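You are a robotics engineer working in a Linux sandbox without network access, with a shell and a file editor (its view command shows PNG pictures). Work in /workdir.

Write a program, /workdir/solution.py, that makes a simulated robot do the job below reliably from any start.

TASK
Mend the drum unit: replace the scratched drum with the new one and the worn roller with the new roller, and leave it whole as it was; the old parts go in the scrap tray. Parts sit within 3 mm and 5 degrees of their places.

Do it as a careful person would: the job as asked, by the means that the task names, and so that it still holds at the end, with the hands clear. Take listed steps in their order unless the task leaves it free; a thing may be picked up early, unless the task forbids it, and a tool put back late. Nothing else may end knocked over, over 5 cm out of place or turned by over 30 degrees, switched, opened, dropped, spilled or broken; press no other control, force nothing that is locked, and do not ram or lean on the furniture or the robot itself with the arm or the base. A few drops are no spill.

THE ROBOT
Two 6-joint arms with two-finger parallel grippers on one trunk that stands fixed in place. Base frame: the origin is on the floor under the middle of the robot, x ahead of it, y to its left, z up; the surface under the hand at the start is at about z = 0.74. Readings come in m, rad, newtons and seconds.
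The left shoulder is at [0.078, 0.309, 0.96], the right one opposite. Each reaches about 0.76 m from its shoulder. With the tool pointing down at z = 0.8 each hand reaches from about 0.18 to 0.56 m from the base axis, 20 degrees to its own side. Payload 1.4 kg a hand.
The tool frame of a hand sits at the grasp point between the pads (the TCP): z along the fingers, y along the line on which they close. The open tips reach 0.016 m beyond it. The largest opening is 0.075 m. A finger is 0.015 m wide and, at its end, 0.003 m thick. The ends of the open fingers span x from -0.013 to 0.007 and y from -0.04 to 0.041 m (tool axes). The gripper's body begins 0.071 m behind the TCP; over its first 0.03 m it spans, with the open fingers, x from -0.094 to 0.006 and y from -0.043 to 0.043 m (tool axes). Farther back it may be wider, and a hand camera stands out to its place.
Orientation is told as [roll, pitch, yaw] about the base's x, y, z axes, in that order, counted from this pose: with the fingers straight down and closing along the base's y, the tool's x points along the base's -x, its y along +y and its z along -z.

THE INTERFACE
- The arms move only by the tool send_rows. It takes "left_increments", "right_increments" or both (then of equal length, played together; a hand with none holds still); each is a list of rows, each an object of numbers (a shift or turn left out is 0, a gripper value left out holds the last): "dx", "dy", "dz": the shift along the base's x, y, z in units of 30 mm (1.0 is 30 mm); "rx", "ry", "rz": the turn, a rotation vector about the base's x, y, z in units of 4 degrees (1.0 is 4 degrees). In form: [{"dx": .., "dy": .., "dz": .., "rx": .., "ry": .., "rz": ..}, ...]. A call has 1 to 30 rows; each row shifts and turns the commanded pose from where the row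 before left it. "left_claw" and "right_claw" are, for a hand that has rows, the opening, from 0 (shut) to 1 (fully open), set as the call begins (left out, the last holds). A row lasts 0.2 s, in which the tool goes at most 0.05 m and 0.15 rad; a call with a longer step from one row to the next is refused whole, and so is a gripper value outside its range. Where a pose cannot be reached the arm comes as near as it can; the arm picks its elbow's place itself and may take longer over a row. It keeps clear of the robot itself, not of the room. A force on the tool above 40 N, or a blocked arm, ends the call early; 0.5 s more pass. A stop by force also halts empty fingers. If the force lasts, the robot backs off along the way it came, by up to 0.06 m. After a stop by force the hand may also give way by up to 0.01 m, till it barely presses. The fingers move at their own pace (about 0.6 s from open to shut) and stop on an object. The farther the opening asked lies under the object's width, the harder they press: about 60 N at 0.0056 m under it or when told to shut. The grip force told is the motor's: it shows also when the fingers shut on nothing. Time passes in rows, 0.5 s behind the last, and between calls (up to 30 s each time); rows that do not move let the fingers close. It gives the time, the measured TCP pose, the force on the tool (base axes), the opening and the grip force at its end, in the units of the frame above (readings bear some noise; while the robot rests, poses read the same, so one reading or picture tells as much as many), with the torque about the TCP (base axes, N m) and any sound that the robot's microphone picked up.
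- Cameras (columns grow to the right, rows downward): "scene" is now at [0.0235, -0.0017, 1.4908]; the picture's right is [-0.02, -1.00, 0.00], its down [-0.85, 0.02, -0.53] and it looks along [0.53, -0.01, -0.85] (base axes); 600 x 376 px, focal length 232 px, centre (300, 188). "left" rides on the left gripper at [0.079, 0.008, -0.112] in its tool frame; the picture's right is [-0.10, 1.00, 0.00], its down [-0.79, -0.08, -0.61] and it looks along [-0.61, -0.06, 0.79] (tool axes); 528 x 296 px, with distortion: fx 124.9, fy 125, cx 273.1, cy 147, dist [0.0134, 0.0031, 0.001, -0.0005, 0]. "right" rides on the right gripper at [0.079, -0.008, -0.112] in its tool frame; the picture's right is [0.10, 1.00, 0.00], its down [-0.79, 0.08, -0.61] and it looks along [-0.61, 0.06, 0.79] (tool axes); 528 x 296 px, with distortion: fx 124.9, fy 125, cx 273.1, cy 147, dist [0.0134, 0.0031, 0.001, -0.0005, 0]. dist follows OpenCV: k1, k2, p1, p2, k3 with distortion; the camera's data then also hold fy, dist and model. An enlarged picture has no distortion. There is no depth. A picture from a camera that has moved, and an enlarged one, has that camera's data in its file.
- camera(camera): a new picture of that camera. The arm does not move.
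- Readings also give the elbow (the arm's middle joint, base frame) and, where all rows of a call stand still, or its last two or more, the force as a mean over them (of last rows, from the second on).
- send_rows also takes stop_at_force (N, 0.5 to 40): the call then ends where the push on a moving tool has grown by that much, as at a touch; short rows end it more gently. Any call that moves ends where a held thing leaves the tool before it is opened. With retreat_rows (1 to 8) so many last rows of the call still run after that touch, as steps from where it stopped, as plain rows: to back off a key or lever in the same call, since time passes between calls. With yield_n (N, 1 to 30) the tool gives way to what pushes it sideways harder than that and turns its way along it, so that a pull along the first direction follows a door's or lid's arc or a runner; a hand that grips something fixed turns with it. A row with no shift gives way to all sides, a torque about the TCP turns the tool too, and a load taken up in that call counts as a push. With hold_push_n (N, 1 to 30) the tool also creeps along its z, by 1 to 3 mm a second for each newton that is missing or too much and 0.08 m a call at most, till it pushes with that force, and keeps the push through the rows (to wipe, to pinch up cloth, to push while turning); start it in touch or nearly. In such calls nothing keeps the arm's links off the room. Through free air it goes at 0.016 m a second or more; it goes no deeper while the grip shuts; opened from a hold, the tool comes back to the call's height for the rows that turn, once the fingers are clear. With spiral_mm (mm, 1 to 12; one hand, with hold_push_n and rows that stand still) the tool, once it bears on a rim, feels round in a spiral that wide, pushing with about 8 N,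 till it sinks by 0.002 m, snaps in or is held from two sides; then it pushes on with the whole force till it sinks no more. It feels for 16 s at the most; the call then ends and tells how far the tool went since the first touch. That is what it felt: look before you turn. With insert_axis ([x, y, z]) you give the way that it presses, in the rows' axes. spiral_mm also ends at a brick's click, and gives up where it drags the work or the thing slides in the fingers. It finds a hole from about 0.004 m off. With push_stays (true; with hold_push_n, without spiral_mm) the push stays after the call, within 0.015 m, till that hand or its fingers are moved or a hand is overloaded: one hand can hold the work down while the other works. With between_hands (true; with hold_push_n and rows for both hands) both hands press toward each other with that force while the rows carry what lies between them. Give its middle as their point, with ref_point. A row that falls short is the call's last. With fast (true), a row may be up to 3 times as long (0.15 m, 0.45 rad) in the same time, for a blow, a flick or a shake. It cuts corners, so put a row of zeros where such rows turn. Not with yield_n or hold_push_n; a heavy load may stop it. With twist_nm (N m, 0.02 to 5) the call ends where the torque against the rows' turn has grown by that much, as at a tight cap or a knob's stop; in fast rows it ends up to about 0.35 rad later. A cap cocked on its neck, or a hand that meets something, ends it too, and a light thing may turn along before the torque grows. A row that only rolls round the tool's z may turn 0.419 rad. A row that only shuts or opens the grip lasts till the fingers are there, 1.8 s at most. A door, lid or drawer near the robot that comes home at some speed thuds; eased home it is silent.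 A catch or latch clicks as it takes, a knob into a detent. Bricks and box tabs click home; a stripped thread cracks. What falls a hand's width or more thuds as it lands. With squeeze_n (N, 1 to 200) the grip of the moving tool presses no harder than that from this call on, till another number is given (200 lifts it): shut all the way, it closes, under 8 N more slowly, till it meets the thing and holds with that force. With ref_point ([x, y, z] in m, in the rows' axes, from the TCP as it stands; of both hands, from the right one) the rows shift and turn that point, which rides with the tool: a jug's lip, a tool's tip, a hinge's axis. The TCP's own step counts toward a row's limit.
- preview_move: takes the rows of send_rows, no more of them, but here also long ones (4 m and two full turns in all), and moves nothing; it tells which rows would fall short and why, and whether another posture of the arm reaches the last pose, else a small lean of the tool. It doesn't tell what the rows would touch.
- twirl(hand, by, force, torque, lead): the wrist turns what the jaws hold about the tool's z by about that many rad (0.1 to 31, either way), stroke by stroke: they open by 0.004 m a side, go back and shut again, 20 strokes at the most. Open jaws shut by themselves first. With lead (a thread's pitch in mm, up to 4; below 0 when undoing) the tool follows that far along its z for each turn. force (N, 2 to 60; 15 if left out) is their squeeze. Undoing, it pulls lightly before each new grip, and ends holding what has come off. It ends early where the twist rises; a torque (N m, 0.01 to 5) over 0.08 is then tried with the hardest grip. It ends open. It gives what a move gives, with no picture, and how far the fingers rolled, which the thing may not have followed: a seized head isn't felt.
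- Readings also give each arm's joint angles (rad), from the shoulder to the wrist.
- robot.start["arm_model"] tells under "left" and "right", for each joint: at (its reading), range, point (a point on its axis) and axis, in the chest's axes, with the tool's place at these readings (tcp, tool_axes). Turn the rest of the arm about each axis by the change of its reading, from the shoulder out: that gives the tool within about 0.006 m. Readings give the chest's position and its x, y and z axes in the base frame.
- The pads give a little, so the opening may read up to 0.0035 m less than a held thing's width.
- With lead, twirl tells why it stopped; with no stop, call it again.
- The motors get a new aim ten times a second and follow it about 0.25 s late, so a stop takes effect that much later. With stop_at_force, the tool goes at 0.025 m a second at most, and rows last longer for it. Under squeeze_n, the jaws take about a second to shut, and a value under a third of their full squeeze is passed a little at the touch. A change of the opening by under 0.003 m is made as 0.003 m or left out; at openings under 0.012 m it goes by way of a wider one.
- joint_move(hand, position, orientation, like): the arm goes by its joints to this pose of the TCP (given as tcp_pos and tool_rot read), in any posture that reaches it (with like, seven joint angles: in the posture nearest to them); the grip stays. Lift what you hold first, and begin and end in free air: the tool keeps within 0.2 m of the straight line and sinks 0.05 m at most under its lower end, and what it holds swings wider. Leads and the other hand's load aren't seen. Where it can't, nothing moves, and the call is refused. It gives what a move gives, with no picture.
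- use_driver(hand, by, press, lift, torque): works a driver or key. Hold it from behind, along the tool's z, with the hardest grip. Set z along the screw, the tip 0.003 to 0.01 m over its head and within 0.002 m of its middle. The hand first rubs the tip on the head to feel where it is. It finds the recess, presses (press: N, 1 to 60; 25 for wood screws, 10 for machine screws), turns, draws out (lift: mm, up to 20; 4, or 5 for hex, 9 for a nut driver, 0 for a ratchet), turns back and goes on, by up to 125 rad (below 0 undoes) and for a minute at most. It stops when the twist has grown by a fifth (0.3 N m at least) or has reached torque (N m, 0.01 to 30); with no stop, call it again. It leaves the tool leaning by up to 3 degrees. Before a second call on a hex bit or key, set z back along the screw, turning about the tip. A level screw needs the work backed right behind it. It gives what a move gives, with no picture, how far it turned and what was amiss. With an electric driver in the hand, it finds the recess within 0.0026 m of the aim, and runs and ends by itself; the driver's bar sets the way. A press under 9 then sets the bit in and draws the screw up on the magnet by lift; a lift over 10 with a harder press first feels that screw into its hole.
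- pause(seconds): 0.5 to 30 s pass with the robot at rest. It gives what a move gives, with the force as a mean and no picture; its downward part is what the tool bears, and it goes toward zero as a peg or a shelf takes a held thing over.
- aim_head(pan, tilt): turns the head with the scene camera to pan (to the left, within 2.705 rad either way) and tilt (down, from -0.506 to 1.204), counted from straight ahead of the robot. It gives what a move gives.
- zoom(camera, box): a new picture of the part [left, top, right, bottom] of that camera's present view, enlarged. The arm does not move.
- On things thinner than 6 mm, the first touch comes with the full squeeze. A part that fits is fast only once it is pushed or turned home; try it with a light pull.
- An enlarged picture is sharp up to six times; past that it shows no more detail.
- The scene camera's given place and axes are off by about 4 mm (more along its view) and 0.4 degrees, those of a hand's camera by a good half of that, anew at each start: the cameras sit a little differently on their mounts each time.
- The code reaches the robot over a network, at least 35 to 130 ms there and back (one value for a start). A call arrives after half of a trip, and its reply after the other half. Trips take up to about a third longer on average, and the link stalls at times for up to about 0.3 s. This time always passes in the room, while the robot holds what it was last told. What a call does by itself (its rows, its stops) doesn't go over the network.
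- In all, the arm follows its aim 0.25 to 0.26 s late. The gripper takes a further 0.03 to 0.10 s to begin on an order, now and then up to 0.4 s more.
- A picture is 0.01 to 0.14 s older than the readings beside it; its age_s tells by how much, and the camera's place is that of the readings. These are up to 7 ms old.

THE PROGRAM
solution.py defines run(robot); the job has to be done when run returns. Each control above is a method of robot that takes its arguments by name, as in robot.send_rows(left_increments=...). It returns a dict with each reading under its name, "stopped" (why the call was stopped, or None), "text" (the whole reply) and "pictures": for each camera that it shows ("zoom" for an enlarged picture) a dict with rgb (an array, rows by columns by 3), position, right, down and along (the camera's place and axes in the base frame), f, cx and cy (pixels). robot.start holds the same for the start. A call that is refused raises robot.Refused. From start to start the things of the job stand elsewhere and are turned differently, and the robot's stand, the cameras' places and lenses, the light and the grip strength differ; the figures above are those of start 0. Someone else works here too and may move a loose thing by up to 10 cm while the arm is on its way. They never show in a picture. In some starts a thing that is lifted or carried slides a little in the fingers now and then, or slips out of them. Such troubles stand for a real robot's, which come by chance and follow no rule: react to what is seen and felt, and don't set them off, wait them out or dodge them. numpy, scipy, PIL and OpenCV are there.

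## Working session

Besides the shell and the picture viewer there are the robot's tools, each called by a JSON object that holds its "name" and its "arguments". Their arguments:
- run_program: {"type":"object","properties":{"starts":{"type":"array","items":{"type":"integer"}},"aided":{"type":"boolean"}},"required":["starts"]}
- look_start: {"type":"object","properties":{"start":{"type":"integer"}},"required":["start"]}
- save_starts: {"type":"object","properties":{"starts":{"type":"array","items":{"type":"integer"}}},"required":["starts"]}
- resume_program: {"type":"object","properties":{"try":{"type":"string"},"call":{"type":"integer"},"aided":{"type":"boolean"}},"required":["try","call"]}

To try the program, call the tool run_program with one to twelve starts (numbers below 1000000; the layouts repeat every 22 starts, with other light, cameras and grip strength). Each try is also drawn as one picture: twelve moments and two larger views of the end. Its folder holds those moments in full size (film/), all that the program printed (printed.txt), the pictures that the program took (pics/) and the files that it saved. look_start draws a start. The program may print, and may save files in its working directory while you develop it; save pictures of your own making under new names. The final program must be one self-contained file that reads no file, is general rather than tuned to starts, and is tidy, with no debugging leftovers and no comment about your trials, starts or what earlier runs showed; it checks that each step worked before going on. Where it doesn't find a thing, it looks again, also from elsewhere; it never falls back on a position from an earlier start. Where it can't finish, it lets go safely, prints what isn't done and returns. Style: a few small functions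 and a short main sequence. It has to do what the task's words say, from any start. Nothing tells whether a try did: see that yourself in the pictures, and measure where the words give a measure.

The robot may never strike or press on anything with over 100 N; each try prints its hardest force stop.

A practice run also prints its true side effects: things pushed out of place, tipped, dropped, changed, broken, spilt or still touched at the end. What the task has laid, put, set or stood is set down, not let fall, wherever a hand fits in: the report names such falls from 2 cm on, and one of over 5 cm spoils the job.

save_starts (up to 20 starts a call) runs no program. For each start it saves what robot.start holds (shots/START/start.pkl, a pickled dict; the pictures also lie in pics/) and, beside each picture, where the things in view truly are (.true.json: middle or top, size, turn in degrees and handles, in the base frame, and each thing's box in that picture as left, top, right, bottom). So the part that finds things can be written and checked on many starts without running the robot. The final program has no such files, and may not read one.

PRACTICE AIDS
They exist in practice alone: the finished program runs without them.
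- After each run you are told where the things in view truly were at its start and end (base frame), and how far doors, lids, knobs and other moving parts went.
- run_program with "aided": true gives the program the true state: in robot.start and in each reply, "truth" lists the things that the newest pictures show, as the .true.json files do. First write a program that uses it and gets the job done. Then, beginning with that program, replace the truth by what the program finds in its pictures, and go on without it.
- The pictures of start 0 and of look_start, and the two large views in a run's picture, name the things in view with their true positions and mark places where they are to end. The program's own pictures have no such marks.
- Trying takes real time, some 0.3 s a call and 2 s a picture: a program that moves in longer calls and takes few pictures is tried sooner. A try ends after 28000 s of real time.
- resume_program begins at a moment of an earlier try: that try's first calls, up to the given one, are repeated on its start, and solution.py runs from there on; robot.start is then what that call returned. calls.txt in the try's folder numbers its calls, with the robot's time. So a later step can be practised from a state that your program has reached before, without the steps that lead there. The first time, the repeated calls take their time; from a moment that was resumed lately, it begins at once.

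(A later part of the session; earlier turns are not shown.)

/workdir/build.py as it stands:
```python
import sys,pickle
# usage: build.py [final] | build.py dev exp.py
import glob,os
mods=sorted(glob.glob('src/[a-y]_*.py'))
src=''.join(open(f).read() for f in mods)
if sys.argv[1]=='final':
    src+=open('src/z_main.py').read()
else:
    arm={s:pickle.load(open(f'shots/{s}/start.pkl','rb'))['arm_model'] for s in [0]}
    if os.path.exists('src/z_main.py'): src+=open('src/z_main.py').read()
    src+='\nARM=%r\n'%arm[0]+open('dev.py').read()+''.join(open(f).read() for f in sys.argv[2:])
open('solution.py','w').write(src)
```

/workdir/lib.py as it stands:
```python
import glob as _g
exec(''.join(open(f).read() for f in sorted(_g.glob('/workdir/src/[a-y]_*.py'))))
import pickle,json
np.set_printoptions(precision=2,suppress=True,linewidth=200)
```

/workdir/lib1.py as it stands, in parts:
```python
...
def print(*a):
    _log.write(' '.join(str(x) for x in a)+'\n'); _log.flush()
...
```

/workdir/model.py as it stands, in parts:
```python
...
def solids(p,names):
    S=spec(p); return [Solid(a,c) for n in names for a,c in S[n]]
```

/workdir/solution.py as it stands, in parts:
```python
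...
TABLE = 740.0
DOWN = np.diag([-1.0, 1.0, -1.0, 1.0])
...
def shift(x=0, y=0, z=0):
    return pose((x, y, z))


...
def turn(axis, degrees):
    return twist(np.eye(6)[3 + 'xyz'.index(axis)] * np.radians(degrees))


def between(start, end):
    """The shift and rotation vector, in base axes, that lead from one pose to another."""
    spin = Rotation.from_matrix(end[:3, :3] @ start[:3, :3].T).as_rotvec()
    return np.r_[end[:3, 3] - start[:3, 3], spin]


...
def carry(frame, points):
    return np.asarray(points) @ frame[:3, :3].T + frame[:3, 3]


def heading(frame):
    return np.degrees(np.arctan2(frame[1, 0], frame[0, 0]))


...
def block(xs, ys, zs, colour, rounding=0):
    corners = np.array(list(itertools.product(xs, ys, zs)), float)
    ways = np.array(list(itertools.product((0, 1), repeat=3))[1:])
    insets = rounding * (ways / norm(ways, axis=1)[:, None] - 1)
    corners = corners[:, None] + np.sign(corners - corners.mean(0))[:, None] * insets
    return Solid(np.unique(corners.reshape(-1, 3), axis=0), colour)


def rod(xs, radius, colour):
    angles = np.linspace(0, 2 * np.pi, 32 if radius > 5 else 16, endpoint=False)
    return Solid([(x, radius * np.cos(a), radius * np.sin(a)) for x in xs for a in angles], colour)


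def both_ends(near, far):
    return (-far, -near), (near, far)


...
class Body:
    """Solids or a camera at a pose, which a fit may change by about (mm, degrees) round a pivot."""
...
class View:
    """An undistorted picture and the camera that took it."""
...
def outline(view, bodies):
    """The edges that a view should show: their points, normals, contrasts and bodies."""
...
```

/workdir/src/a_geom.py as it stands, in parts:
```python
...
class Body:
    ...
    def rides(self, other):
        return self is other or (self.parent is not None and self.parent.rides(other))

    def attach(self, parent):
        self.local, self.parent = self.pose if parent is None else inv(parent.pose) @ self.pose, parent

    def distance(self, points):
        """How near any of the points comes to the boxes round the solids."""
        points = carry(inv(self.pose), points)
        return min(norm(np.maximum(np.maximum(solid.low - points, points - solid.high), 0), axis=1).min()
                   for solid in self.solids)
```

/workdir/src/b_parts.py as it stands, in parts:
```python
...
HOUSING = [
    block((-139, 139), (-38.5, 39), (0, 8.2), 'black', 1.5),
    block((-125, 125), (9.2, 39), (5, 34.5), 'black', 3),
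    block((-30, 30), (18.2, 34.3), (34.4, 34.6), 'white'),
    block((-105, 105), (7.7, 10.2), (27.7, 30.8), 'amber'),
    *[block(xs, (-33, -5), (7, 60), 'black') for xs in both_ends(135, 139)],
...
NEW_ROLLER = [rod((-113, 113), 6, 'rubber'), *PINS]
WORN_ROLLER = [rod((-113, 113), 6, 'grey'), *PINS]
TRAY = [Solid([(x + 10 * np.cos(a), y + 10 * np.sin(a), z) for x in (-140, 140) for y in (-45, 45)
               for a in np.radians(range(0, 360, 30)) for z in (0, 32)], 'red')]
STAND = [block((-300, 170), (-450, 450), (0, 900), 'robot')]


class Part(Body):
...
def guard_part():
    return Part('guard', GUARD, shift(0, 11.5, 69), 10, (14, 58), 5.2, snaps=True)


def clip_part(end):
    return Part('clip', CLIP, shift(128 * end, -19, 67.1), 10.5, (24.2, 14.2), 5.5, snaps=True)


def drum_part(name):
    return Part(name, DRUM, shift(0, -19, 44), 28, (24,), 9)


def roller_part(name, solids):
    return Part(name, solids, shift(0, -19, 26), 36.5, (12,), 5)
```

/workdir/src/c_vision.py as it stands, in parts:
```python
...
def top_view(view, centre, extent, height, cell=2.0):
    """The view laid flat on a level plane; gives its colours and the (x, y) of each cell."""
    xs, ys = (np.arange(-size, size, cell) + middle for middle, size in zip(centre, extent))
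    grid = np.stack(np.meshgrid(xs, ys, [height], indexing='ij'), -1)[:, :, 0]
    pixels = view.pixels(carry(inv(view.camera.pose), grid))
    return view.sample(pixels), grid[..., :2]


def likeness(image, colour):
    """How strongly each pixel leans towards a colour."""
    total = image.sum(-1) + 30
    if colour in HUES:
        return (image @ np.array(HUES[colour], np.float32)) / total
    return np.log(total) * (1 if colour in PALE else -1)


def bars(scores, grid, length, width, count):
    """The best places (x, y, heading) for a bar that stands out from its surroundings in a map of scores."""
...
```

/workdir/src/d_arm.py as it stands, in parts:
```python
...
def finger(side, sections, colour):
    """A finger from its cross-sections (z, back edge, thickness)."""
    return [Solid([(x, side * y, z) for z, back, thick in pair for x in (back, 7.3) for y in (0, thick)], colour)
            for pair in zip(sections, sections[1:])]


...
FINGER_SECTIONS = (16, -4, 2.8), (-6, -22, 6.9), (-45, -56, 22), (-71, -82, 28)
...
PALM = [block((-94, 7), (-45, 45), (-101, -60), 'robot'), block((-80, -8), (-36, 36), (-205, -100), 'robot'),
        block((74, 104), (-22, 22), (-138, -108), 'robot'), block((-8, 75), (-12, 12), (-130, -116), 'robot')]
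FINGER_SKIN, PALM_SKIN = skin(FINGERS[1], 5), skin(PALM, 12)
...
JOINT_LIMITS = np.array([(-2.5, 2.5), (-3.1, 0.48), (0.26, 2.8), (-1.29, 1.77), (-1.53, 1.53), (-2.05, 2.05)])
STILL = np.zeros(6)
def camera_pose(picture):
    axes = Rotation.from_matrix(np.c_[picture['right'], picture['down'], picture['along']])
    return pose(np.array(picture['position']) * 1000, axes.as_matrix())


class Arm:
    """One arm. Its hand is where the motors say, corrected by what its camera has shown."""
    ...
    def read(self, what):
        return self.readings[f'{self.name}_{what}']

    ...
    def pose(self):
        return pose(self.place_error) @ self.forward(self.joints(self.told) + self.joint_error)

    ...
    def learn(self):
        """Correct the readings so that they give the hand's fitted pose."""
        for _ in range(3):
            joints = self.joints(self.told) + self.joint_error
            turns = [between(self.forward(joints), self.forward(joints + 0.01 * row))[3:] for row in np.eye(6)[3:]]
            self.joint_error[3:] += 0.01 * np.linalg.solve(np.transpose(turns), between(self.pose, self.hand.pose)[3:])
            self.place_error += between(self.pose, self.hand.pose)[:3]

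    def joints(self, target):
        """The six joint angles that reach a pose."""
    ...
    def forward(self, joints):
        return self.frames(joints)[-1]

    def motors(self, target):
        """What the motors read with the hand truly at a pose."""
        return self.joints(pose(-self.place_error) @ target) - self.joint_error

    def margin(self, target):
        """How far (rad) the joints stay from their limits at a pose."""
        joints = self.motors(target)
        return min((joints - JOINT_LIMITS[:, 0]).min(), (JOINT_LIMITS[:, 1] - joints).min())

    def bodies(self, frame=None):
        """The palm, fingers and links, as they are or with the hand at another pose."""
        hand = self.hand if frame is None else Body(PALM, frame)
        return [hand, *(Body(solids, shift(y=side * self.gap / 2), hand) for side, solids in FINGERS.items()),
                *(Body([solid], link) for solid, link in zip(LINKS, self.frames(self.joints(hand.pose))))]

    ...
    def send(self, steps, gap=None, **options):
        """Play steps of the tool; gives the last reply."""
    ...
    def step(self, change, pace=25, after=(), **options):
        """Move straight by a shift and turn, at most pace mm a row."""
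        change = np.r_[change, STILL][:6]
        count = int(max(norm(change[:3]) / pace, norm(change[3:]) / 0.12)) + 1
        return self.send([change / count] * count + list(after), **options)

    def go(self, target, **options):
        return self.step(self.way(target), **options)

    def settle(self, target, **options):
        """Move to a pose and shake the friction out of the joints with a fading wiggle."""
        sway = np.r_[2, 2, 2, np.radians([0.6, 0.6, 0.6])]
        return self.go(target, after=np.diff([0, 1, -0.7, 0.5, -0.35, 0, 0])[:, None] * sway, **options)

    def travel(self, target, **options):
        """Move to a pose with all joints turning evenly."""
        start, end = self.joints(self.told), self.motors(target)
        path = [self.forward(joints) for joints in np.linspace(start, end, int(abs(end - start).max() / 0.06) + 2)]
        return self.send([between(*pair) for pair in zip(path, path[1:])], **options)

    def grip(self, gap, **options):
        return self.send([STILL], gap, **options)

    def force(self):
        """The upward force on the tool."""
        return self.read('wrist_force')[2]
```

```bash
cd /workdir && python3 - <<'E'
s=open('src/b_parts.py').read()
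a=s.index('TRAY = '); b=s.index('STAND')
s=s[:a]+'''TRAY = [
    block((-148, 148), (-53, 53), (0, 4), 'red'),
    *[block(xs, (-50, 50), (0, 32), 'red') for xs in both_ends(147, 150)],
    *[block((-145, 145), ys, (0, 32), 'red') for ys in both_ends(52, 55)]]
'''+s[b:]
open('src/b_parts.py','w').write(s)
s=open('src/d_arm.py').read()
s=s.replace('''        joints = self.motors(target)
        return min((joints - JOINT_LIMITS[:, 0]).min(), (JOINT_LIMITS[:, 1] - joints).min())
''','''        joints = self.motors(target)
        stretch = 1.6 * (np.cos(JOINT_LIMITS[2, 0]) - np.cos(joints[2]))
        return min((joints - JOINT_LIMITS[:, 0]).min(), (JOINT_LIMITS[:, 1] - joints).min(), stretch)
''')
a=s.index('    def travel('); b=s.index('    def grip(')
s=s[:a]+'''    def travel(self, target, load=np.zeros((1, 3)), **options):
        """Move to a pose with all joints turning evenly, keeping the load's points (tool frame) from dipping."""
        start, end = self.joints(self.told), self.motors(target)
        path = [self.forward(joints) for joints in np.linspace(start, end, int(abs(end - start).max() / 0.06) + 2)]
        lowest = np.array([carry(frame, load)[:, 2].min() for frame in path])
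        path = [shift(z=dip) @ frame for dip, frame in zip(np.maximum(min(lowest[[0, -1]]) - lowest, 0), path)]
        path = [self.forward(np.clip(self.joints(frame), *JOINT_LIMITS.T)) for frame in path]
        return self.send([between(*pair) for pair in zip([self.told, *path[1:]], path[1:])], **options)

'''+s[b:]
open('src/d_arm.py','w').write(s)
E
cat > src/e_bench.py <<'E'

# ---------------------------------------------------------------- knowing where things are

AREA_MIDDLE, AREA_EXTENT = (460, 50), (300, 500)
HAND_WINDOW = np.array([[-1.3, -1.18], [1.3, 0.28]])
SLIDES, LOOSE, LOOSE_ROD = (8, 8, 0, 0, 0, 4), (8, 8, 3, 3, 3, 8), (8, 8, 4, 0, 3, 4)


class Trouble(Exception):
    """A step did not go as planned."""


def doubt_of(thing):
    """How a thing may have moved unseen."""
    if not isinstance(thing, Part):
        return SLIDES
    return LOOSE_ROD if thing.round else LOOSE


def box_points(middle, extent, height=TABLE):
    return np.array([(*np.add(middle, np.multiply(extent, signs)), height)
                     for signs in itertools.product((-1, 1), repeat=2)])


class Bench:
    """The robot, the things of the job and the ways of looking at them."""

    def __init__(self, robot):
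        self.robot, self.lenses = robot, robot.start['pictures']
        readings = dict(robot.start)
        self.arms = [Arm(robot, name, readings) for name in ('left', 'right')]
        self.scene = None
        self.housing, self.tray = Body(HOUSING, np.eye(4)), Body(TRAY, np.eye(4))
        self.housing.name, self.tray.name = 'housing', 'scrap tray'
        self.guard, self.clips = guard_part(), [clip_part(-1), clip_part(1)]
        self.old_drum, self.new_drum = drum_part('scratched drum'), drum_part('new drum')
        self.worn_roller = roller_part('worn roller', WORN_ROLLER)
        self.new_roller = roller_part('new roller', NEW_ROLLER)
        self.things = [self.housing, self.guard, *self.clips, self.old_drum, self.worn_roller]
        for part in self.things[1:]:
            part.parent = self.housing

    def group(self, thing):
        """A thing with all that is fixed to it."""
        root = self.housing if thing.rides(self.housing) else thing
        return [root, *(other for other in self.things if other is not root and other.rides(root))]

    def view(self, arm, points):
        """An enlarged picture of points, from an arm's camera or else from the head."""
        name, camera = (arm.name, arm.camera) if arm else ('scene', self.scene)
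        lens = self.lenses[name]
        centre, size = np.array([lens['cx'], lens['cy']]), np.array(lens['rgb'].shape[1::-1])
        local = carry(inv(camera.pose), points)
        rays = local[:, :2] / np.maximum(local[:, 2:], 1)
        pixels = np.clip((np.clip(rays, *HAND_WINDOW) if arm else rays) * lens['f'] + centre, 0, size)
        span = np.clip((np.ptp(pixels, axis=0) / size).max(), 1 / 6, 1) * size
        corner = np.clip((pixels.max(0) + pixels.min(0) - span) / 2, 0, size - span)
        box = [round(edge) for edge in (*corner, *(corner + span))]
        return View(self.robot.zoom(camera=name, box=box)['pictures']['zoom'], camera)

    def view_of(self, arm, bodies, border):
        corners = np.vstack([body.corners for body in bodies])
        return self.view(arm, np.vstack([corners + way * border for way in (*np.eye(3)[:2], *-np.eye(3)[:2])]))

    def fit(self, views, subjects, doubts, reaches):
        for arm in self.arms:
            arm.hand.local = arm.pose
        others = [thing for thing in self.things if thing not in subjects]
        fit(views, subjects, others + [body for arm in self.arms for body in arm.bodies()], doubts, reaches)

    def score(self, thing):
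        return np.mean([body.match for body in self.group(thing)[:2]])

    def look(self, arm, thing, reaches=FINE, held=None, detail=None):
        """Fit how the hand stands to a thing and how a held part sits in the hand; tells if the thing is there."""
        group = self.group(thing)
        before = group[0].local
        views = [self.view_of(arm, group, 2 * reaches[0])]
        if detail is not None:
            views.append(self.view(arm, box_points(detail[:2], (25, 25), detail[2])))
        doubts = {arm.hand: (3, 3, 3, 1, 1, 1) if arm.has_looked else (12, 12, 12, 5, 5, 8), group[0]: doubt_of(group[0])}
        if not arm.has_looked:
            doubts[group[0]] = np.divide(doubts[group[0]], 4)
        if held:
            doubts[held] = (4, 4, 4, 0 if held.round else 4, 4, 4)
        self.fit(views, group + [held] * bool(held), doubts, reaches)
        if self.score(thing) < 0.4:
            group[0].local, arm.hand.local = before, arm.pose
            return False
        arm.learn()
        arm.has_looked = True
        return True

    def guesses(self, view, thing):
        """Poses at which a thing may lie in a view."""
        marker = self.guard if self.guard.rides(thing) else thing
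        solid, offset = marker.solids[0], inv(thing.pose) @ marker.pose
        (length, width, _), middle = solid.high - solid.low, carry(offset, (solid.low + solid.high) / 2)
        height = TABLE + (thing.foot + 6 * thing.round if isinstance(thing, Part) else 0)
        image, grid = top_view(view, AREA_MIDDLE, AREA_EXTENT, height + middle[2] + 20 * (marker in (self.housing, self.tray)))
        flips = (0, 180) if thing in (self.housing, self.guard) else (0,)
        return [shift(x, y, height) @ turn('z', angle + flip) @ shift(*-middle[:2])
                for x, y, angle in bars(likeness(image, solid.colour), grid, length, width, 4) for flip in flips]

    def search(self, thing):
        """Look for a thing all over the table."""
        view, group, results = self.view(None, box_points(AREA_MIDDLE, AREA_EXTENT)), self.group(thing), []
        for guess in self.guesses(view, thing):
            thing.local = guess
            self.fit([view], group, {thing: doubt_of(thing)}, (12, 8, 5, 3))
            results.append((self.score(thing), thing.local))
        for _, thing.local in sorted(results, key=lambda result: -result[0])[:3]:
            if self.watch(thing):
                return True
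        return False

    def watch(self, thing):
        """Fit a thing, about where it was, in a close picture from the head; tells if it is there."""
        group = self.group(thing)
        root, before = group[0], (group[0].local, self.scene.local)
        doubts = {root: doubt_of(root)}
        if root is self.housing:
            doubts[self.scene] = (0, 0, 4, 0.2, 0.2, 0.2)
        self.fit([self.view_of(None, group, 25)], group, doubts, COARSE[1:])
        if self.score(thing) < 0.5:
            root.local, self.scene.local = before
            return False
        return True

    def find(self, thing):
        """Find a thing with the head's camera, where it was last seen or else anywhere."""
        root = self.group(thing)[0]
        if not (root in self.things and self.watch(root)) and not self.search(root):
            raise Trouble(f'the {root.name} is not to be seen')
        if root not in self.things:
            self.things.append(root)

    def free_places(self):
        """A map of how far each place on the table is from the nearest thing or edge, its brightness and its (x, y)."""
        image, grid = top_view(self.view(None, box_points(AREA_MIDDLE, AREA_EXTENT)), AREA_MIDDLE, AREA_EXTENT, TABLE)
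        shade = np.log(cv2.GaussianBlur(image, (0, 0), 1.2) + 15)
        window = np.ones((5, 5))
        rough = (cv2.dilate(shade, window) - cv2.erode(shade, window)).max(-1) > 0.13
        brightness = image.mean(-1) / np.percentile(image.mean(-1), 75)
        plain = (brightness > 0.5) & (np.ptp(shade, axis=-1) < 0.5)
        near = (grid[..., 0] > 215) & (grid[..., 1] > self.tray.corners[:, 1].min())
        free = np.pad(~rough & plain & near, 1).astype(np.uint8)
        return 2 * cv2.distanceTransform(free, cv2.DIST_L2, 5)[1:-1, 1:-1], brightness, grid

    def align_camera(self, arm):
        """Find where a hand's camera sits on its mount from how it sees the open fingertips."""
        tips, roots = ([Body(finger(side, sections, colour), shift(y=side * arm.gap / 2), arm.hand) for side in (-1, 1)]
                       for sections, colour in ((FINGER_SECTIONS[:2], 'black'), (FINGER_SECTIONS[1:], 'robot')))
        before = arm.camera.local
        fit([self.view_of(arm, tips, 8)], tips, roots, {arm.camera: (3, 3, 5, 0, 0, 0)}, (8, 6, 4, 3, 2, 1, 1))
        if min(tip.match for tip in tips) < 0.45:
            arm.camera.local = before
            return False
        return True

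E
cat > src/f_plan.py <<'E'

# ---------------------------------------------------------------- choosing hands and grips

HOVER = 55
HOLD_FORCE, PULL_FORCE, UNIT_WEIGHT = 28, 9, 5.5


def tip_pose(lean, depth):
    """The tool leaning towards x, with the fingertips' lowest corner depth under the origin."""
    corner = max(7.3 * np.sin(np.radians(lean)), -4 * np.sin(np.radians(lean)))
    return turn('y', -lean) @ DOWN @ shift(-1.5, 0, (depth - 0.8 * corner) / np.cos(np.radians(lean)) - 16)


def grips(part):
    """Ways to hold a part: a cost, the tool's pose in the part's frame and the width between the pads.

    Rods are taken off the middle, so that the hand's camera sees their nearer end.
    """
    for (quarter, width), flip, lean in itertools.product(enumerate(part.widths), (0, 180), range(-10, 45, 5)):
        if not (part.round and flip):
            cost = ((lean - 8) / 35) ** 2 + 0.4 * (width < 15 and not part.round)
            yield cost, turn('z', 90 * quarter + flip) @ shift(-32 * part.round) @ tip_pose(lean, part.depth), width


def stances(part, frame):
    """The poses in which a part fills the same place, each with a cost."""
    if not part.round:
        return [(0, frame)]
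    side = np.cross((0, 0, 1), frame[:3, 0])
    frame = pose(frame[:3, 3], np.c_[frame[:3, 0], side / norm(side), np.cross(frame[:3, 0], side / norm(side))])
    return [((roll / 40) ** 2, frame @ turn('z', flip) @ turn('x', roll))
            for flip in (0, 180) for roll in range(-40, 50, 10)]


def strain(arm, frame):
    """A cost for how near to its limits an arm works at a pose and above it."""
    margin = min(arm.margin(frame), arm.margin(shift(z=HOVER) @ frame))
    return np.inf if margin < 0.1 else 12 * max(0.4 - margin, 0) ** 2


def has_room(arm, frame, gap, obstacles):
    """Whether the fingers, the palm and the links stay clear of the table and the obstacles."""
    fingers = np.vstack([carry(frame, (FINGER_SKIN + (0, gap / 2, 0)) * (1, side, 1)) for side in (-1, 1)])
    skin = arm.skin(frame)
    return (skin[:, 2].min() > TABLE + 35 and Body(STAND, np.eye(4)).distance(skin) > 5
            and all(body.distance(fingers) > 0.8 and body.distance(skin) > 8 for body in obstacles))


def best_place(arm, part, grip, gap, places, obstacles):
    """The cheapest of the places at which an arm can hold a part with a grip, and its cost."""
    options = [(cost + extra + strain(arm, stance @ grip), stance)
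               for cost, place in places for extra, stance in stances(part, place)]
    for cost, stance in sorted(options, key=lambda option: option[0])[:12]:
        if cost < np.inf and has_room(arm, stance @ grip, gap, obstacles):
            return cost, stance
    return np.inf, None


def plans(bench, part, places):
    """Ways to take a part to one of the places, best first: arm, grip, width, the part's stance now and there."""
    obstacles, found = [thing for thing in bench.things if thing is not part], []
    for arm, (cost, grip, width) in itertools.product(bench.arms, grips(part)):
        taking, source = best_place(arm, part, grip, width + 12, [(0, part.pose)], obstacles)
        if taking < np.inf:
            leaving, target = best_place(arm, part, grip, width + 10, places, obstacles)
            if leaving < np.inf:
                found.append((cost + taking + leaving, (arm, grip, width, source, target)))
    return [plan for _, plan in sorted(found, key=lambda option: option[0])]


def holds(part):
    """Ways to press on the hopper so that the housing stays down while a part is pulled: cost and tool pose."""
    for x, y in itertools.product((-117, -55, -25, 0, 25, 55, 117), (20, 33.5)):
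        load = (HOLD_FORCE * np.array([x, y]) - PULL_FORCE * part.seat[:2, 3]) / (HOLD_FORCE + UNIT_WEIGHT - PULL_FORCE)
        tipping = (abs(load) / (139, 39)).max()
        if tipping < 1:
            for tilt, towards, spin in itertools.product((0, 12, 24, 36), range(0, 360, 45), range(0, 360, 45)):
                if tilt or not towards:
                    axes = turn('z', towards) @ turn('y', -tilt) @ turn('z', spin) @ DOWN
                    lowest = carry(axes, list(itertools.product((-4, 7.3), (-2.8, 2.8), [16])))
                    tip = lowest[lowest[:, 2] < lowest[:, 2].min() + 1].mean(0)
                    yield tipping ** 4 + (tilt / 40) ** 2, shift(x, y, 34.5) @ pose(-tip) @ axes


def plan_hold(bench, part, puller, frame):
    """The best pose, in the housing's frame, for the other hand to hold it down while a part is pulled."""
    holder = next(arm for arm in bench.arms if arm is not puller)
    pulling = [body for rise in (0, HOVER) for body in puller.bodies(shift(z=rise) @ frame)]
    options = [(cost + strain(holder, bench.housing.pose @ hold), hold) for cost, hold in holds(part)]
    for cost, hold in sorted(options, key=lambda option: option[0]):
        there = shift(z=3.5) @ bench.housing.pose @ hold
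        if cost < np.inf and has_room(holder, there, 0, bench.things):
            points = np.vstack([holder.skin(there), carry(there, FINGER_SKIN)])
            if all(body.distance(points) > 22 for body in pulling):
                return holder, hold
    return None


def parking_places(bench, part):
    """Free places on the table for a part to stand, with their costs. Clips show best on dark ground."""
    room, brightness, grid = bench.free_places()
    solid, found = part.solids[0], []
    rim = skin([solid], 10)
    for turned in range(-60, 61, 30):
        axes = turn('z', heading(part.pose) + turned)
        cells = np.round(carry(axes, rim)[:, :2] / 2).astype(int)
        clearance = np.min([np.roll(room, tuple(-cell), (0, 1))[::10, ::10] for cell in cells], axis=0)
        for (x, y), clear, bright in zip(grid[::10, ::10][clearance > 12], clearance[clearance > 12],
                                         brightness[::10, ::10][clearance > 12]):
            way = np.hypot(x - part.pose[0, 3], y - part.pose[1, 3])
            cost = max(45 - clear, 0) / 25 + way / 500 + abs(turned) / 200 + max(x - 480, 290 - x, 0) / 100
            found.append((cost + bright * (part is not bench.guard), shift(x, y, TABLE + part.foot) @ axes))
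    places = []
    for cost, place in sorted(found, key=lambda option: option[0]):
        if len(places) < 25 and all(norm(between(place, other) * (1, 1, 1, 0, 0, 100)) > 45 for _, other in places):
            places.append((cost, place))
    return places


def tray_places(bench, part):
    """Lanes along the scrap tray that are free for a rod."""
    lanes = [bench.tray.pose @ shift(0, y, 4 + part.foot) for y in (-30, -20, 0, 20, 30)]
    axis = np.linspace((-110, 0, 0), (110, 0, 0), 12)
    gaps = [min([30] + [thing.distance(carry(lane, axis)) - part.foot for thing in bench.things
                        if thing not in (part, bench.tray)]) for lane in lanes]
    return [(cost + (30 - gap) / 30, lane) for lane, gap, cost in zip(lanes, gaps, (0.1, 0, 0.6, 0, 0.1)) if gap > 3]

E
cat > src/g_job.py <<'E'

# ---------------------------------------------------------------- moves

CRUISE = TABLE + 95


def carried(bench, arm):
    return next((thing for thing in bench.things if thing.parent is arm.hand), None)


def fly(bench, arm, target, gap=None):
    """Go up, over everything on the table and down to a pose, with whatever the hand carries."""
    part = carried(bench, arm)
    load = np.vstack([[(0, 0, 16)], *([carry(inv(arm.hand.pose), part.corners)] if part else [])])
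    rise, drop = (max(CRUISE - carry(frame, load)[:, 2].min(), 0) for frame in (arm.pose, target))
    if rise > 3:
        arm.step([0, 0, rise])
    arm.travel(shift(z=drop) @ target, load, gap=gap)
    check_grip(bench, arm)
    if norm(arm.way(shift(z=drop) @ target)[:3]) > 30:
        raise Trouble('the arm was held up')
    arm.settle(target)


def go_home(bench, arm):
    if norm(arm.way(arm.home)[:3]) > 30:
        arm.step([0, 0, max(CRUISE + 20 - arm.pose[2, 3], 1)])
        arm.travel(arm.home)


def check_grip(bench, arm):
    part = carried(bench, arm)
    if part and arm.gap < min(part.widths) - 5:
        part.attach(None)
        raise Trouble(f'the {part.name} slipped out')


def close_in(bench, arm, thing, local, gap, rise=14):
    """Bring the hand to a pose that is given in a thing's frame, looking on the way."""
    fly(bench, arm, shift(z=HOVER) @ thing.pose @ local, gap)
    if not bench.look(arm, thing, COARSE):
        raise Trouble(f'the {thing.name} is not where it was')
    for _ in range(4):
        arm.settle(shift(z=rise) @ thing.pose @ local)
        if not bench.look(arm, thing, detail=(thing.pose @ local @ shift(z=16))[:3, 3]):
            raise Trouble(f'the {thing.name} is lost from sight')
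        error = arm.way(shift(z=rise) @ thing.pose @ local)
        if norm(error[:2]) < 2 and norm(error[3:]) < 0.03:
            break
    arm.settle(shift(z=4) @ thing.pose @ local, pace=8)
    arm.go(thing.pose @ local, pace=3)


def press(arm, force, travel):
    """Bear down till the force is reached; gives whether something clicked."""
    clicked, floor = False, arm.pose[2, 3] - travel
    for _ in range(10):
        missing = force - arm.force()
        if missing < 3 or clicked or arm.pose[2, 3] < floor:
            break
        reply = arm.step([0, 0, -np.clip(missing / 3.5, 2, 5)], pace=2.5, after=[STILL])
        clicked = 'click' in reply['text']
    return clicked


def hold_down(bench, arm, hold):
    close_in(bench, arm, bench.housing, hold, 0, rise=35)
    press(arm, HOLD_FORCE, 15)
    if arm.force() < HOLD_FORCE - 8:
        raise Trouble('the finger found no hold on the housing')


def take(bench, arm, part, grip, width):
    """Grip a part and lift it clear."""
    close_in(bench, arm, part, grip, width + 12)
    arm.grip(0)
    if abs(arm.gap + 1 - width) > 3:
        raise Trouble(f'the grip missed the {part.name}')
    seated = part.parent is bench.housing
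    part.attach(arm.hand)
    arm.step([0, 0, part.entry + 14 if seated else 20], pace=3)
    check_grip(bench, arm)


def release(bench, arm, part, parent=None):
    part.attach(parent)
    arm.grip(arm.gap + 11)
    arm.step([0, 0, 35], pace=8)


def set_down(bench, arm, part, place):
    """Lower a part till it rests on what is under it and let go."""
    fly(bench, arm, shift(z=32) @ place @ inv(part.local))
    arm.settle(shift(z=9) @ place @ inv(part.local), pace=10)
    for _ in range(3):
        arm.step([0, 0, place[2, 3] - 7 - part.pose[2, 3]], pace=3, stop_at_force=5)
        if part.pose[2, 3] < place[2, 3] + 3.5:
            break
    check_grip(bench, arm)
    release(bench, arm, part)


def line_up(bench, arm, part, seat, rise):
    """Hold a part over its seat, correcting till the camera sees it there."""
    focus = seat @ shift(-122 * part.round)
    for _ in range(6):
        arm.settle(shift(z=rise) @ bench.housing.pose @ seat @ inv(part.local))
        check_grip(bench, arm)
        detail = None if part is bench.guard else (shift(z=rise - 8) @ bench.housing.pose @ focus)[:3, 3]
        if not bench.look(arm, bench.housing, held=part, detail=detail):
            raise Trouble('the housing is lost from sight')
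        if misfit(bench, part, shift(z=rise) @ seat)[:2].max() < 0.8:
            return


def misfit(bench, part, seat):
    """How far the ends of a part are from those of a seat, along the housing's axes."""
    ends = np.array([part.solids[0].low, part.solids[0].high]) * (1, not part.round, 0)
    return abs(carry(inv(bench.housing.pose) @ part.pose, ends) - carry(seat, ends)).max(0)


def insert(bench, arm, part, place):
    """Put a part into the housing, push it home if it snaps, and let go."""
    seat = inv(bench.housing.pose) @ place
    fly(bench, arm, shift(z=part.entry + 25) @ place @ inv(part.local))
    if not bench.look(arm, bench.housing, COARSE[1:], held=part):
        raise Trouble('the housing is not where it was')
    line_up(bench, arm, part, seat, part.entry + 5)
    arm.go(bench.housing.pose @ seat @ inv(part.local), pace=3)
    if part.snaps:
        press(arm, 30, 12)
    bench.look(arm, bench.housing, held=part)
    release(bench, arm, part, bench.housing)
    part.local = part.seat


def move(bench, part, places, leave):
    """Take a part from where it is to the best of the places and leave it there."""
    for arm, grip, width, source, target in plans(bench, part, places)[:12]:
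        snapped = part.snaps and part.parent is bench.housing
        hold = plan_hold(bench, part, arm, source @ grip) if snapped else None
        if hold or not snapped:
            break
    else:
        raise Trouble(f'no hand can move the {part.name}')
    part.local = part.local @ inv(part.pose) @ source
    if hold:
        hold_down(bench, *hold)
    take(bench, arm, part, grip, width)
    if hold:
        go_home(bench, hold[0])
    leave(bench, arm, part, target)
    go_home(bench, arm)


def survey(bench):
    """Move the arms out of the view, find the things and set up the hands' cameras."""
    for arm in bench.arms:
        arm.travel(arm.home, gap=75)
    bench.robot.aim_head(pan=0.05, tilt=1.05)
    bench.scene = Body([], camera_pose(bench.robot.camera(camera='scene')['pictures']['scene']))
    if not bench.search(bench.housing):
        raise Trouble('the drum unit is not to be seen')
    for thing in (bench.tray, bench.new_drum, bench.new_roller):
        bench.find(thing)
    for arm in bench.arms:
        for y in (60, 160, 260):
            arm.travel(shift(270, bench.housing.pose[1, 3] + y * arm.side, CRUISE + 25) @ DOWN)
            if bench.align_camera(arm):
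                break
        go_home(bench, arm)

E
cat > src/z_main.py <<'E'

def run(robot):
    bench = Bench(robot)
    survey(bench)
    for part in (bench.guard, *bench.clips):
        bench.find(part)
        move(bench, part, parking_places(bench, part), set_down)
        bench.find(part)
    for part in (bench.old_drum, bench.worn_roller):
        bench.find(part)
        move(bench, part, tray_places(bench, part), set_down)
        bench.find(part)
    for part in (bench.new_roller, bench.new_drum, *bench.clips, bench.guard):
        bench.find(part)
        bench.find(bench.housing)
        move(bench, part, [(0, bench.housing.pose @ part.seat)], insert)
    bench.find(bench.housing)
E
cat > dev.py <<'E'

import pickle, time, traceback
np.set_printoptions(precision=1,suppress=True,linewidth=200)
_log=open('log.txt','w')
def log(*a):
    _log.write(' '.join(str(x) for x in a)+'\n'); _log.flush()
def show(d): return np.r_[d[:3],np.degrees(d[3:])].round(1)
def xyz(T): return np.r_[T[:3,3],Rotation.from_matrix(T[:3,:3]).as_euler('xyz',degrees=True)].round(1)
class Spy:
    n=0; truth=None; last=None
    def __init__(s,r): s.r=r; s.start=r.start; s.Refused=r.Refused
    def __getattr__(s,name):
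        f=getattr(s.r,name)
        def call(**kw):
            r=f(**kw); Spy.n+=1
            if r.get('truth'): Spy.truth=r['truth']
            if name=='send_rows':
                for h in('left','right'):
                    if h+'_increments' not in kw: continue
                    extra=[l[:90] for l in r['text'].split('\n') if not l.startswith(('left_','right_','chest','head','clock','left joints','right joints'))]
                    log(f'    #{Spy.n}',h[0],'t',r['clock'],'p',(np.array(r[h+'_tcp_pos'])*1000).round(1),np.degrees(r[h+'_tool_rot']).round(1),'F',np.array(r[h+'_wrist_force']),'g',round(r[h+'_finger_gap']*1000,1),round(r[h+'_finger_force']),extra or '')
            return r
        return call
def tr(*names):
    if Spy.truth is None: return
    t=Spy.truth['things'] if isinstance(Spy.truth,dict) else Spy.truth
    log('   truth',[(x['name'],x['centre'],x['yaw'],x['tilt']) for x in t if any(n in x['name'] for n in names) and 'centre' in x])
def draw(view,subjects,others,scale=1,gamma=0.6):
    im=cv2.resize((255*(view.rgb/255.)**gamma).astype(np.uint8),None,fx=scale,fy=scale,interpolation=cv2.INTER_CUBIC)
    for q in view.pixels(outline(view,subjects,others)[0]): cv2.circle(im,tuple(((q+0.5)*scale*16-8).astype(int)),8,(0,255,255),-1,cv2.LINE_8,4)
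    return im[...,::-1].copy()
def _name(b): return getattr(b,'name','hand' if b.solids is PALM else 'cam' if not b.solids else 'tip')
_fit=fit; _k=[0]
def fit(views,subjects,others,doubts,reaches):
    _k[0]+=1; before={b:b.local for b in doubts}
    small=[{k:v for k,v in vars(w).items() if k!='image'} for w in views]
    if len(reaches)>4: pickle.dump((small,subjects,others,doubts,reaches),open(f'f{_k[0]:03}.pkl','wb'))
    _fit(views,subjects,others,doubts,reaches)
    if len(reaches)<=4: log(f'      guess',_name(subjects[0]),xyz(subjects[0].pose)[[0,1,2,5]],[round(float(s.match),2) for s in subjects[:2]]); return
    log(f'  f{_k[0]:03} #{Spy.n}',' '.join(f'{_name(s)}:{s.match:.2f}' for s in subjects),'|',' '.join(f'{_name(b)} {xyz(inv(before[b])@b.local)}' for b in doubts),'| at',xyz(subjects[0].pose))
    ims=[draw(v,subjects,others) for v in views]; cv2.imwrite(f'f{_k[0]:03}.jpg',np.hstack(ims),[cv2.IMWRITE_JPEG_QUALITY,92])
class _P(pickle.Pickler):
    pass
def _dump(obj,f):
    small,subjects,others,doubts,reaches=obj; ids={}; out=[]
    def b(x):
        if x is None: return None
        if id(x) not in ids:
            ids[id(x)]=len(out); out.append(None)
            out[ids[id(x)]]=dict(name=_name(x),solids=[(s.corners,s.colour) for s in x.solids],local=x.local,parent=b(x.parent))
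        return ids[id(x)]
    _pd(dict(views=[{**v,'camera':b(v['camera']),'rgb':cv2.imencode('.png',v['rgb'])[1]} for v in small],subjects=[b(x) for x in subjects],others=[b(x) for x in others],doubts={b(k):v for k,v in doubts.items()},reaches=reaches,bodies=out),f)
_pd=pickle.dump
class pickle: dump=staticmethod(_dump)
def _wrap(name,after=None):
    f=globals()[name]
    def g(*a,**k):
        log(name,*[getattr(x,'name') for x in a if hasattr(x,'name')],f'#{Spy.n}')
        r=f(*a,**k)
        if after: after(r,*a)
        return r
    globals()[name]=g
for _n in('move','hold_down','set_down','insert','line_up','release'): _wrap(_n)
_wrap('take',lambda r,bench,arm,part,grip,width:log('   grip',xyz(grip@DOWN),width))
_misfit=misfit
def misfit(bench,part,seat):
    r=_misfit(bench,part,seat); log('   misfit',r,xyz(inv(seat)@inv(bench.housing.pose)@part.pose)); return r
_run=run
def run(robot):
    try: _run(Spy(robot))
    except Exception:
        log(traceback.format_exc()); print(traceback.format_exc()[-400:])
E
python3 build.py dev && python3 -c "
import runpy,os
os.chdir('/tmp'); runpy.run_path('/workdir/solution.py')"
```

```text
(no output)
```

```bash
cd /workdir && cat > t4.py <<'E'
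from lib import *
import glob,time,sys
class R: pass
def setup(s):
    T={}
    for f in glob.glob(f'shots/{s}/pics/*.true.json'):
        for t in json.load(open(f))['things']:
            if 'centre' in t: T.setdefault(t['name'],t)
    r=R(); r.start=pickle.load(open(f'shots/{s}/start.pkl','rb')); b=Bench(r)
    P=lambda n,z=None:shift(*(np.array(T[n]['centre'][:2])*1000),z or T[n]['centre'][2]*1000)@turn('z',T[n]['yaw'])
    b.housing.local=P('drum housing',740); b.new_drum.local=P('new drum'); b.new_roller.local=P('new roller')
    b.tray.local=P('scrap tray',740)@turn('z',90) if 'scrap tray' in T else shift(*{4:(605,-163),8:(655,-313),14:(555,-313),16:(655,-163),19:(555,-213)}[s],740)
    b.things+=[b.tray,b.new_drum,b.new_roller]
    return b
def desc(p,part):
    arm,grip,width,src,tgt=p; lean=np.degrees(np.arccos(-grip[2,2]))*np.sign(-grip[2,0]*-1+1e-9)
    roll=lambda T:round(np.degrees(np.arcsin(T[2,1])))
    return f"{arm.name[0]} w{width:.0f} l{lean:.0f}"+(f" r{roll(src)},{roll(tgt)}" if part.round else '')+f" m{arm.margin(src@grip):.2f},{arm.margin(tgt@grip):.2f}"
if __name__=='__main__':
  for s in map(int,sys.argv[1:]):
    b=setup(s); out=[]; t0=time.time(); U=b.housing.pose
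    def go(part,places,parent=None):
        for k,p in enumerate(plans(b,part,places)[:12]):
            snapped=part.snaps and part.parent is b.housing
            hold=plan_hold(b,part,p[0],p[3]@p[1]) if snapped else None
            if hold or not snapped: break
        else: out.append(part.name+' FAIL'); p=None
        if p: out.append(part.name[:6]+' '+desc(p,part)+(f" k{k} H{carry(hold[1],(0,0,16))[:2].round()} t{np.degrees(np.arccos(-hold[1][2,2])):.0f} m{hold[0].margin(U@hold[1]):.2f}" if hold else ''))
        part.parent=None; part.local=p[4] if p else places[0][1]
        if parent: part.parent=parent; part.local=part.seat
    park=lambda part,ys:[(0,shift(270,U[1,3]+y,740+part.foot)@turn('z',-90)) for y in ys]
    go(b.guard,park(b.guard,(0,)))
    for c,y in zip(b.clips,(150,-150)): go(c,park(c,(y,)))
    for p in(b.old_drum,b.worn_roller): go(p,tray_places(b,p))
    for p in(b.new_roller,b.new_drum,*b.clips,b.guard): go(p,[(0,U@p.seat)],b.housing)
    print(s,round(time.time()-t0),' | '.join(out),flush=True)
E
(python3 t4.py 0 1 2 3 4 5 6 7 8 9 10 > /tmp/p1.txt 2>&1 &) ; timeout 560 python3 t4.py 11 12 13 14 15 16 17 18 19 20 21 > /tmp/p2.txt 2>&1; sleep 5; cat /tmp/p1.txt /tmp/p2.txt
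```

```text
0 3 guard r w14 l-10 m0.59,0.89 k0 H[-114.   22.] t24 m0.76 | clip l w24 l-10 m0.68,0.86 k0 H[25. 27.] t12 m0.80 | clip r w24 l-10 m0.75,0.50 k0 H[-54.  23.] t12 m0.65 | scratc r w24 l-10 r0,0 m0.79,0.73 | worn r r w12 l-10 r0,0 m0.83,0.75 | new ro l w12 l-15 r0,0 m0.97,0.54 | new dr l w24 l-15 r0,0 m1.05,0.51 | clip l w24 l-10 m0.86,0.68 | clip r w24 l-10 m0.50,0.75 | guard r w14 l-10 m0.89,0.59
1 4 guard l w14 l-10 m0.74,0.73 k0 H[115.  26.] t36 m0.86 | clip l w24 l-10 m0.92,0.45 k0 H[58. 27.] t24 m0.57 | clip r w24 l-25 m0.48,0.80 k3 H[-25.  22.] t0 m0.65 | scratc r w24 l-15 r-10,0 m0.53,0.65 | worn r r w12 l-15 r-10,0 m0.56,0.45 | new ro l w12 l-10 r0,0 m0.88,0.98 | new dr l w24 l-10 r0,0 m0.82,0.93 | clip l w24 l-10 m0.45,0.92 | clip l w24 l-20 m1.07,0.69 | guard l w14 l-10 m0.73,0.74
2 3 guard l w14 l-10 m0.64,1.02 k0 H[114.  22.] t24 m0.35 | clip l w24 l-10 m0.91,0.60 k0 H[25. 27.] t12 m0.52 | clip r w24 l-10 m0.64,0.70 k0 H[-25.  22.] t0 m0.54 | scratc r w24 l-10 r0,0 m0.68,0.69 | worn r r w12 l-10 r0,0 m0.72,0.60 | new ro l w12 l-10 r0,0 m0.72,0.90 | new dr l w24 l-10 r0,0 m1.06,0.85 | clip l w24 l-10 m0.60,0.91 | clip r w24 l-10 m0.70,0.64 | guard l w14 l-10 m1.02,0.64
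3 3 guard r w14 l-10 m0.62,0.91 k0 H[-114.   22.] t24 m0.40 | clip l w24 l-10 m0.62,0.84 k0 H[55. 22.] t0 m0.57 | clip r w24 l-10 m0.83,0.51 k0 H[-54.  23.] t12 m0.58 | scratc r w24 l-10 r0,0 m0.83,0.73 | worn r r w12 l-10 r0,0 m0.88,0.75 | new ro l w12 l-15 r0,0 m0.94,0.58 | new dr l w24 l-15 r0,0 m0.98,0.55 | clip l w24 l-10 m0.84,0.62 | clip r w24 l-10 m0.51,0.83 | guard r w14 l-10 m0.91,0.62
4 5 guard FAIL | clip l w24 l-10 m0.86,0.54 k0 H[25. 26.] t36 m0.70 | clip FAIL | scratc r w24 l-20 r-20,0 m0.39,0.53 | worn r r w12 l-25 r-20,0 m0.35,0.62 | new ro l w12 l-15 r0,0 m0.60,0.90 | new dr l w24 l-15 r0,0 m0.44,0.86 | clip l w24 l-10 m0.54,0.86 | clip FAIL | guard l w14 l-20 m0.81,0.64
5 3 guard l w14 l-40 m0.58,0.95 k0 H[120.  27.] t24 m0.80 | clip l w24 l-10 m0.62,0.90 k0 H[25. 27.] t24 m0.85 | clip r w24 l5 m0.39,0.59 k0 H[-53.  27.] t24 m0.67 | scratc r w24 l-5 r0,0 m0.53,0.50 | worn r r w12 l-10 r0,0 m0.50,0.73 | new ro l w12 l-20 r0,10 m0.95,0.46 | new dr l w24 l-25 r0,10 m1.17,0.64 | clip l w24 l-10 m0.90,0.62 | clip r w24 l5 m0.59,0.39 | guard l w14 l-40 m0.95,0.58
6 3 guard r w58 l5 m0.46,0.70 k0 H[-116.   23.] t12 m0.68 | clip l w24 l-5 m0.37,0.68 k0 H[55. 22.] t0 m0.73 | clip r w24 l-10 m0.97,0.66 k0 H[-25.  27.] t12 m0.71 | scratc r w24 l-10 r0,0 m0.88,0.69 | worn r r w12 l-10 r0,0 m0.93,0.60 | new ro l w12 l-10 r0,0 m0.84,0.57 | new dr l w24 l-10 r0,0 m0.79,0.57 | clip l w24 l-5 m0.68,0.37 | clip r w24 l-10 m0.66,0.97 | guard r w58 l5 m0.70,0.46
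7 2 guard r w14 l-20 m0.56,0.86 k0 H[-114.   22.] t12 m0.68 | clip l w24 l-10 m0.73,0.74 k0 H[25. 27.] t12 m0.49 | clip r w24 l-10 m0.64,0.57 k0 H[-52.  17.] t12 m0.64 | scratc r w24 l-10 r0,0 m0.67,0.74 | worn r r w12 l-10 r0,0 m0.71,0.70 | new ro l w12 l-15 r0,0 m0.58,0.70 | new dr l w24 l-15 r0,0 m0.69,0.66 | clip l w24 l-10 m0.74,0.73 | clip r w24 l-10 m0.57,0.64 | guard r w14 l-20 m0.86,0.56
8 3 guard l w14 l-35 m0.57,1.00 k0 H[120.  27.] t24 m0.65 | clip l w24 l-10 m0.69,0.87 k0 H[25. 27.] t24 m0.83 | clip r w24 l5 m0.29,0.61 k0 H[-22.  22.] t24 m0.51 | scratc r w24 l-25 r10,0 m0.37,0.37 | worn r r w12 l-25 r0,0 m0.37,0.38 | new ro l w12 l-20 r0,10 m0.45,0.54 | new dr l w24 l-20 r0,10 m0.51,0.50 | clip l w24 l-10 m0.87,0.69 | clip r w24 l5 m0.61,0.29 | guard l w14 l-35 m1.00,0.57
9 3 guard r w14 l-10 m0.59,1.02 k0 H[-114.   22.] t24 m1.10 | clip l w24 l-10 m0.87,0.71 k0 H[25. 27.] t12 m0.81 | clip r w24 l-10 m0.70,0.59 k0 H[-55.  22.] t0 m0.54 | scratc r w24 l-10 r0,0 m0.79,0.74 | worn r r w12 l-10 r0,0 m0.83,0.70 | new ro l w12 l-10 r0,0 m0.72,0.83 | new dr l w24 l-10 r0,0 m0.81,0.79 | clip l w24 l-10 m0.71,0.87 | clip r w24 l-10 m0.59,0.70 | guard r w14 l-10 m1.02,0.59
10 8 guard FAIL | clip l w24 l-10 m0.92,0.55 k0 H[25. 26.] t36 m0.84 | clip FAIL | scratc r w24 l-10 r10,0 m0.64,0.63 | worn r r w12 l-10 r10,0 m0.64,0.84 | new ro l w12 l-10 r0,0 m0.80,0.81 | new dr l w24 l-10 r0,0 m0.78,0.77 | clip l w24 l-10 m0.55,0.92 | clip l w24 l-35 m1.11,0.28 | guard l w14 l-15 m0.91,0.63
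11 5 guard r w14 l-30 m0.66,1.15 k0 H[-115.   27.] t24 m0.51 | clip l w24 l-10 m0.70,0.44 k0 H[25. 16.] t12 m0.38 | clip r w24 l-10 m0.72,1.06 k1 H[-55.  22.] t0 m0.59 | scratc r w24 l-20 r0,0 m0.47,0.88 | worn r r w12 l-20 r0,0 m0.50,0.67 | new ro l w12 l-10 r0,0 m0.95,0.91 | new dr l w24 l-10 r0,0 m0.95,0.91 | clip l w24 l-10 m0.44,0.70 | clip l w24 l-10 m1.02,0.42 | guard r w14 l-30 m1.15,0.66
12 13 guard r w14 l5 m0.14,0.68 k7 H[-115.   35.] t36 m0.42 | clip l w24 l-10 m0.86,0.67 k0 H[55. 27.] t24 m0.49 | clip FAIL | scratc r w24 l-10 r0,0 m0.64,0.69 | worn r r w12 l-10 r0,0 m0.68,0.60 | new ro l w12 l-10 r0,0 m0.90,0.60 | new dr l w24 l-10 r0,0 m0.86,0.57 | clip l w24 l-10 m0.67,0.86 | clip FAIL | guard l w14 l-20 m1.03,0.72
13 3 guard r w14 l-15 m0.66,1.06 k0 H[-115.   27.] t24 m0.88 | clip l w24 l-10 m0.42,0.59 k0 H[55. 22.] t0 m0.59 | clip r w24 l-10 m0.91,0.70 k0 H[-25.  27.] t12 m0.58 | scratc r w24 l-10 r0,0 m0.79,0.69 | worn r r w12 l-10 r0,0 m0.83,0.59 | new ro l w12 l-10 r0,0 m0.99,0.64 | new dr l w24 l-20 r10,0 m0.51,0.58 | clip l w24 l-10 m0.59,0.42 | clip r w24 l-10 m0.70,0.91 | guard r w14 l-15 m1.06,0.66
14 4 guard r w14 l-10 m0.61,0.88 k0 H[-115.   26.] t36 m0.45 | clip FAIL | clip r w24 l-10 m0.90,0.49 k0 H[-51.  23.] t24 m0.43 | scratc r w24 l-10 r0,0 m0.83,0.73 | worn r r w12 l-10 r0,0 m0.88,0.75 | new ro l w12 l-15 r0,10 m0.59,0.63 | new dr l w24 l-10 r0,10 m0.87,0.54 | clip r w24 l-30 m1.07,0.49 | clip r w24 l-10 m0.49,0.90 | guard r w14 l-10 m0.88,0.61
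15 3 guard l w14 l-25 m0.55,0.79 k0 H[116.  23.] t24 m0.49 | clip l w24 l-10 m0.73,0.57 k0 H[58. 27.] t24 m0.63 | clip r w24 l-20 m0.37,0.61 k0 H[-22.  17.] t12 m0.55 | scratc r w24 l-30 r-10,0 m0.78,0.57 | worn r r w12 l-30 r-10,0 m0.77,0.51 | new ro l w12 l-15 r0,0 m0.64,0.76 | new dr l w24 l-15 r0,0 m0.69,0.73 | clip l w24 l-10 m0.57,0.73 | clip r w24 l-20 m0.61,0.37 | guard l w14 l-25 m0.79,0.55
16 2 guard l w14 l-20 m0.50,0.73 k0 H[117.  36.] t36 m0.37 | clip l w24 l-10 m0.75,0.49 k0 H[25. 23.] t36 m0.49 | clip FAIL | scratc r w24 l-30 r-10,0 m0.45,0.46 | worn r r w12 l-30 r-10,0 m0.49,0.36 | new ro l w12 l-15 r0,0 m0.54,0.82 | new dr l w24 l-15 r10,0 m0.53,0.78 | clip l w24 l-10 m0.49,0.75 | clip l w24 l-35 m0.98,0.32 | guard l w14 l-20 m0.73,0.50
17 6 guard r w14 l-10 m0.73,1.00 k0 H[-115.   26.] t36 m0.48 | clip l w24 l5 m0.21,0.86 k1 H[55. 22.] t0 m0.62 | clip r w24 l-10 m0.94,0.62 k0 H[-25.  27.] t12 m0.65 | scratc r w24 l-10 r0,0 m0.90,0.74 | worn r r w12 l-10 r0,0 m0.94,0.70 | new ro l w12 l-10 r0,0 m0.73,0.56 | new dr l w24 l-10 r0,0 m0.83,0.56 | clip r w24 l-30 m1.16,0.53 | clip r w24 l-10 m0.62,0.94 | guard r w14 l-10 m1.00,0.73
18 4 guard l w14 l-10 m0.67,0.99 k0 H[115.  26.] t36 m0.96 | clip l w24 l-10 m0.97,0.63 k0 H[25. 27.] t12 m0.66 | clip r w24 l-5 m0.38,0.71 k0 H[-55.  22.] t0 m0.71 | scratc r w24 l-10 r0,0 m0.57,0.69 | worn r r w12 l-10 r0,0 m0.57,0.60 | new ro l w12 l-10 r0,0 m0.94,0.92 | new dr l w24 l-10 r0,0 m0.95,0.87 | clip l w24 l-10 m0.63,0.97 | clip r w24 l-5 m0.71,0.38 | guard l w14 l-10 m0.99,0.67
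19 4 guard r w14 l-15 m0.70,1.06 k0 H[-115.   27.] t24 m0.45 | clip l w24 l5 m0.27,0.75 k0 H[55. 22.] t0 m0.66 | clip l w24 l-10 m0.60,0.63 k0 H[24. 16.] t36 m0.23 | scratc r w24 l-10 r0,0 m0.78,0.69 | worn r r w12 l-10 r0,0 m0.83,0.60 | new ro l w12 l-10 r0,0 m0.92,0.49 | new dr l w24 l-10 r0,0 m0.94,0.49 | clip l w24 l5 m0.75,0.27 | clip l w24 l-10 m0.63,0.60 | guard r w14 l-15 m1.06,0.70
20 3 guard l w14 l-10 m0.55,0.91 k0 H[115.  26.] t36 m1.15 | clip l w24 l-10 m0.78,0.51 k0 H[23. 27.] t24 m0.47 | clip r w24 l-10 m0.55,0.84 k0 H[-22.  22.] t12 m0.61 | scratc r w24 l-10 r-10,0 m0.62,0.59 | worn r r w12 l-15 r-10,0 m0.79,0.67 | new ro l w12 l-10 r0,0 m0.50,0.82 | new dr l w24 l-10 r0,0 m0.48,0.78 | clip l w24 l-10 m0.51,0.78 | clip r w24 l-10 m0.84,0.55 | guard l w14 l-10 m0.91,0.55
21 2 guard l w14 l-25 m0.67,0.84 k0 H[115.  26.] t36 m0.36 | clip l w24 l-10 m0.81,0.61 k0 H[58. 27.] t24 m0.60 | clip FAIL | scratc r w24 l-10 r-10,0 m0.62,0.69 | worn r r w12 l-10 r-10,0 m0.62,0.60 | new ro l w12 l-10 r0,0 m0.89,0.59 | new dr l w24 l-10 r0,0 m0.89,0.56 | clip l w24 l-10 m0.61,0.81 | clip FAIL | guard l w14 l-25 m0.84,0.67
```

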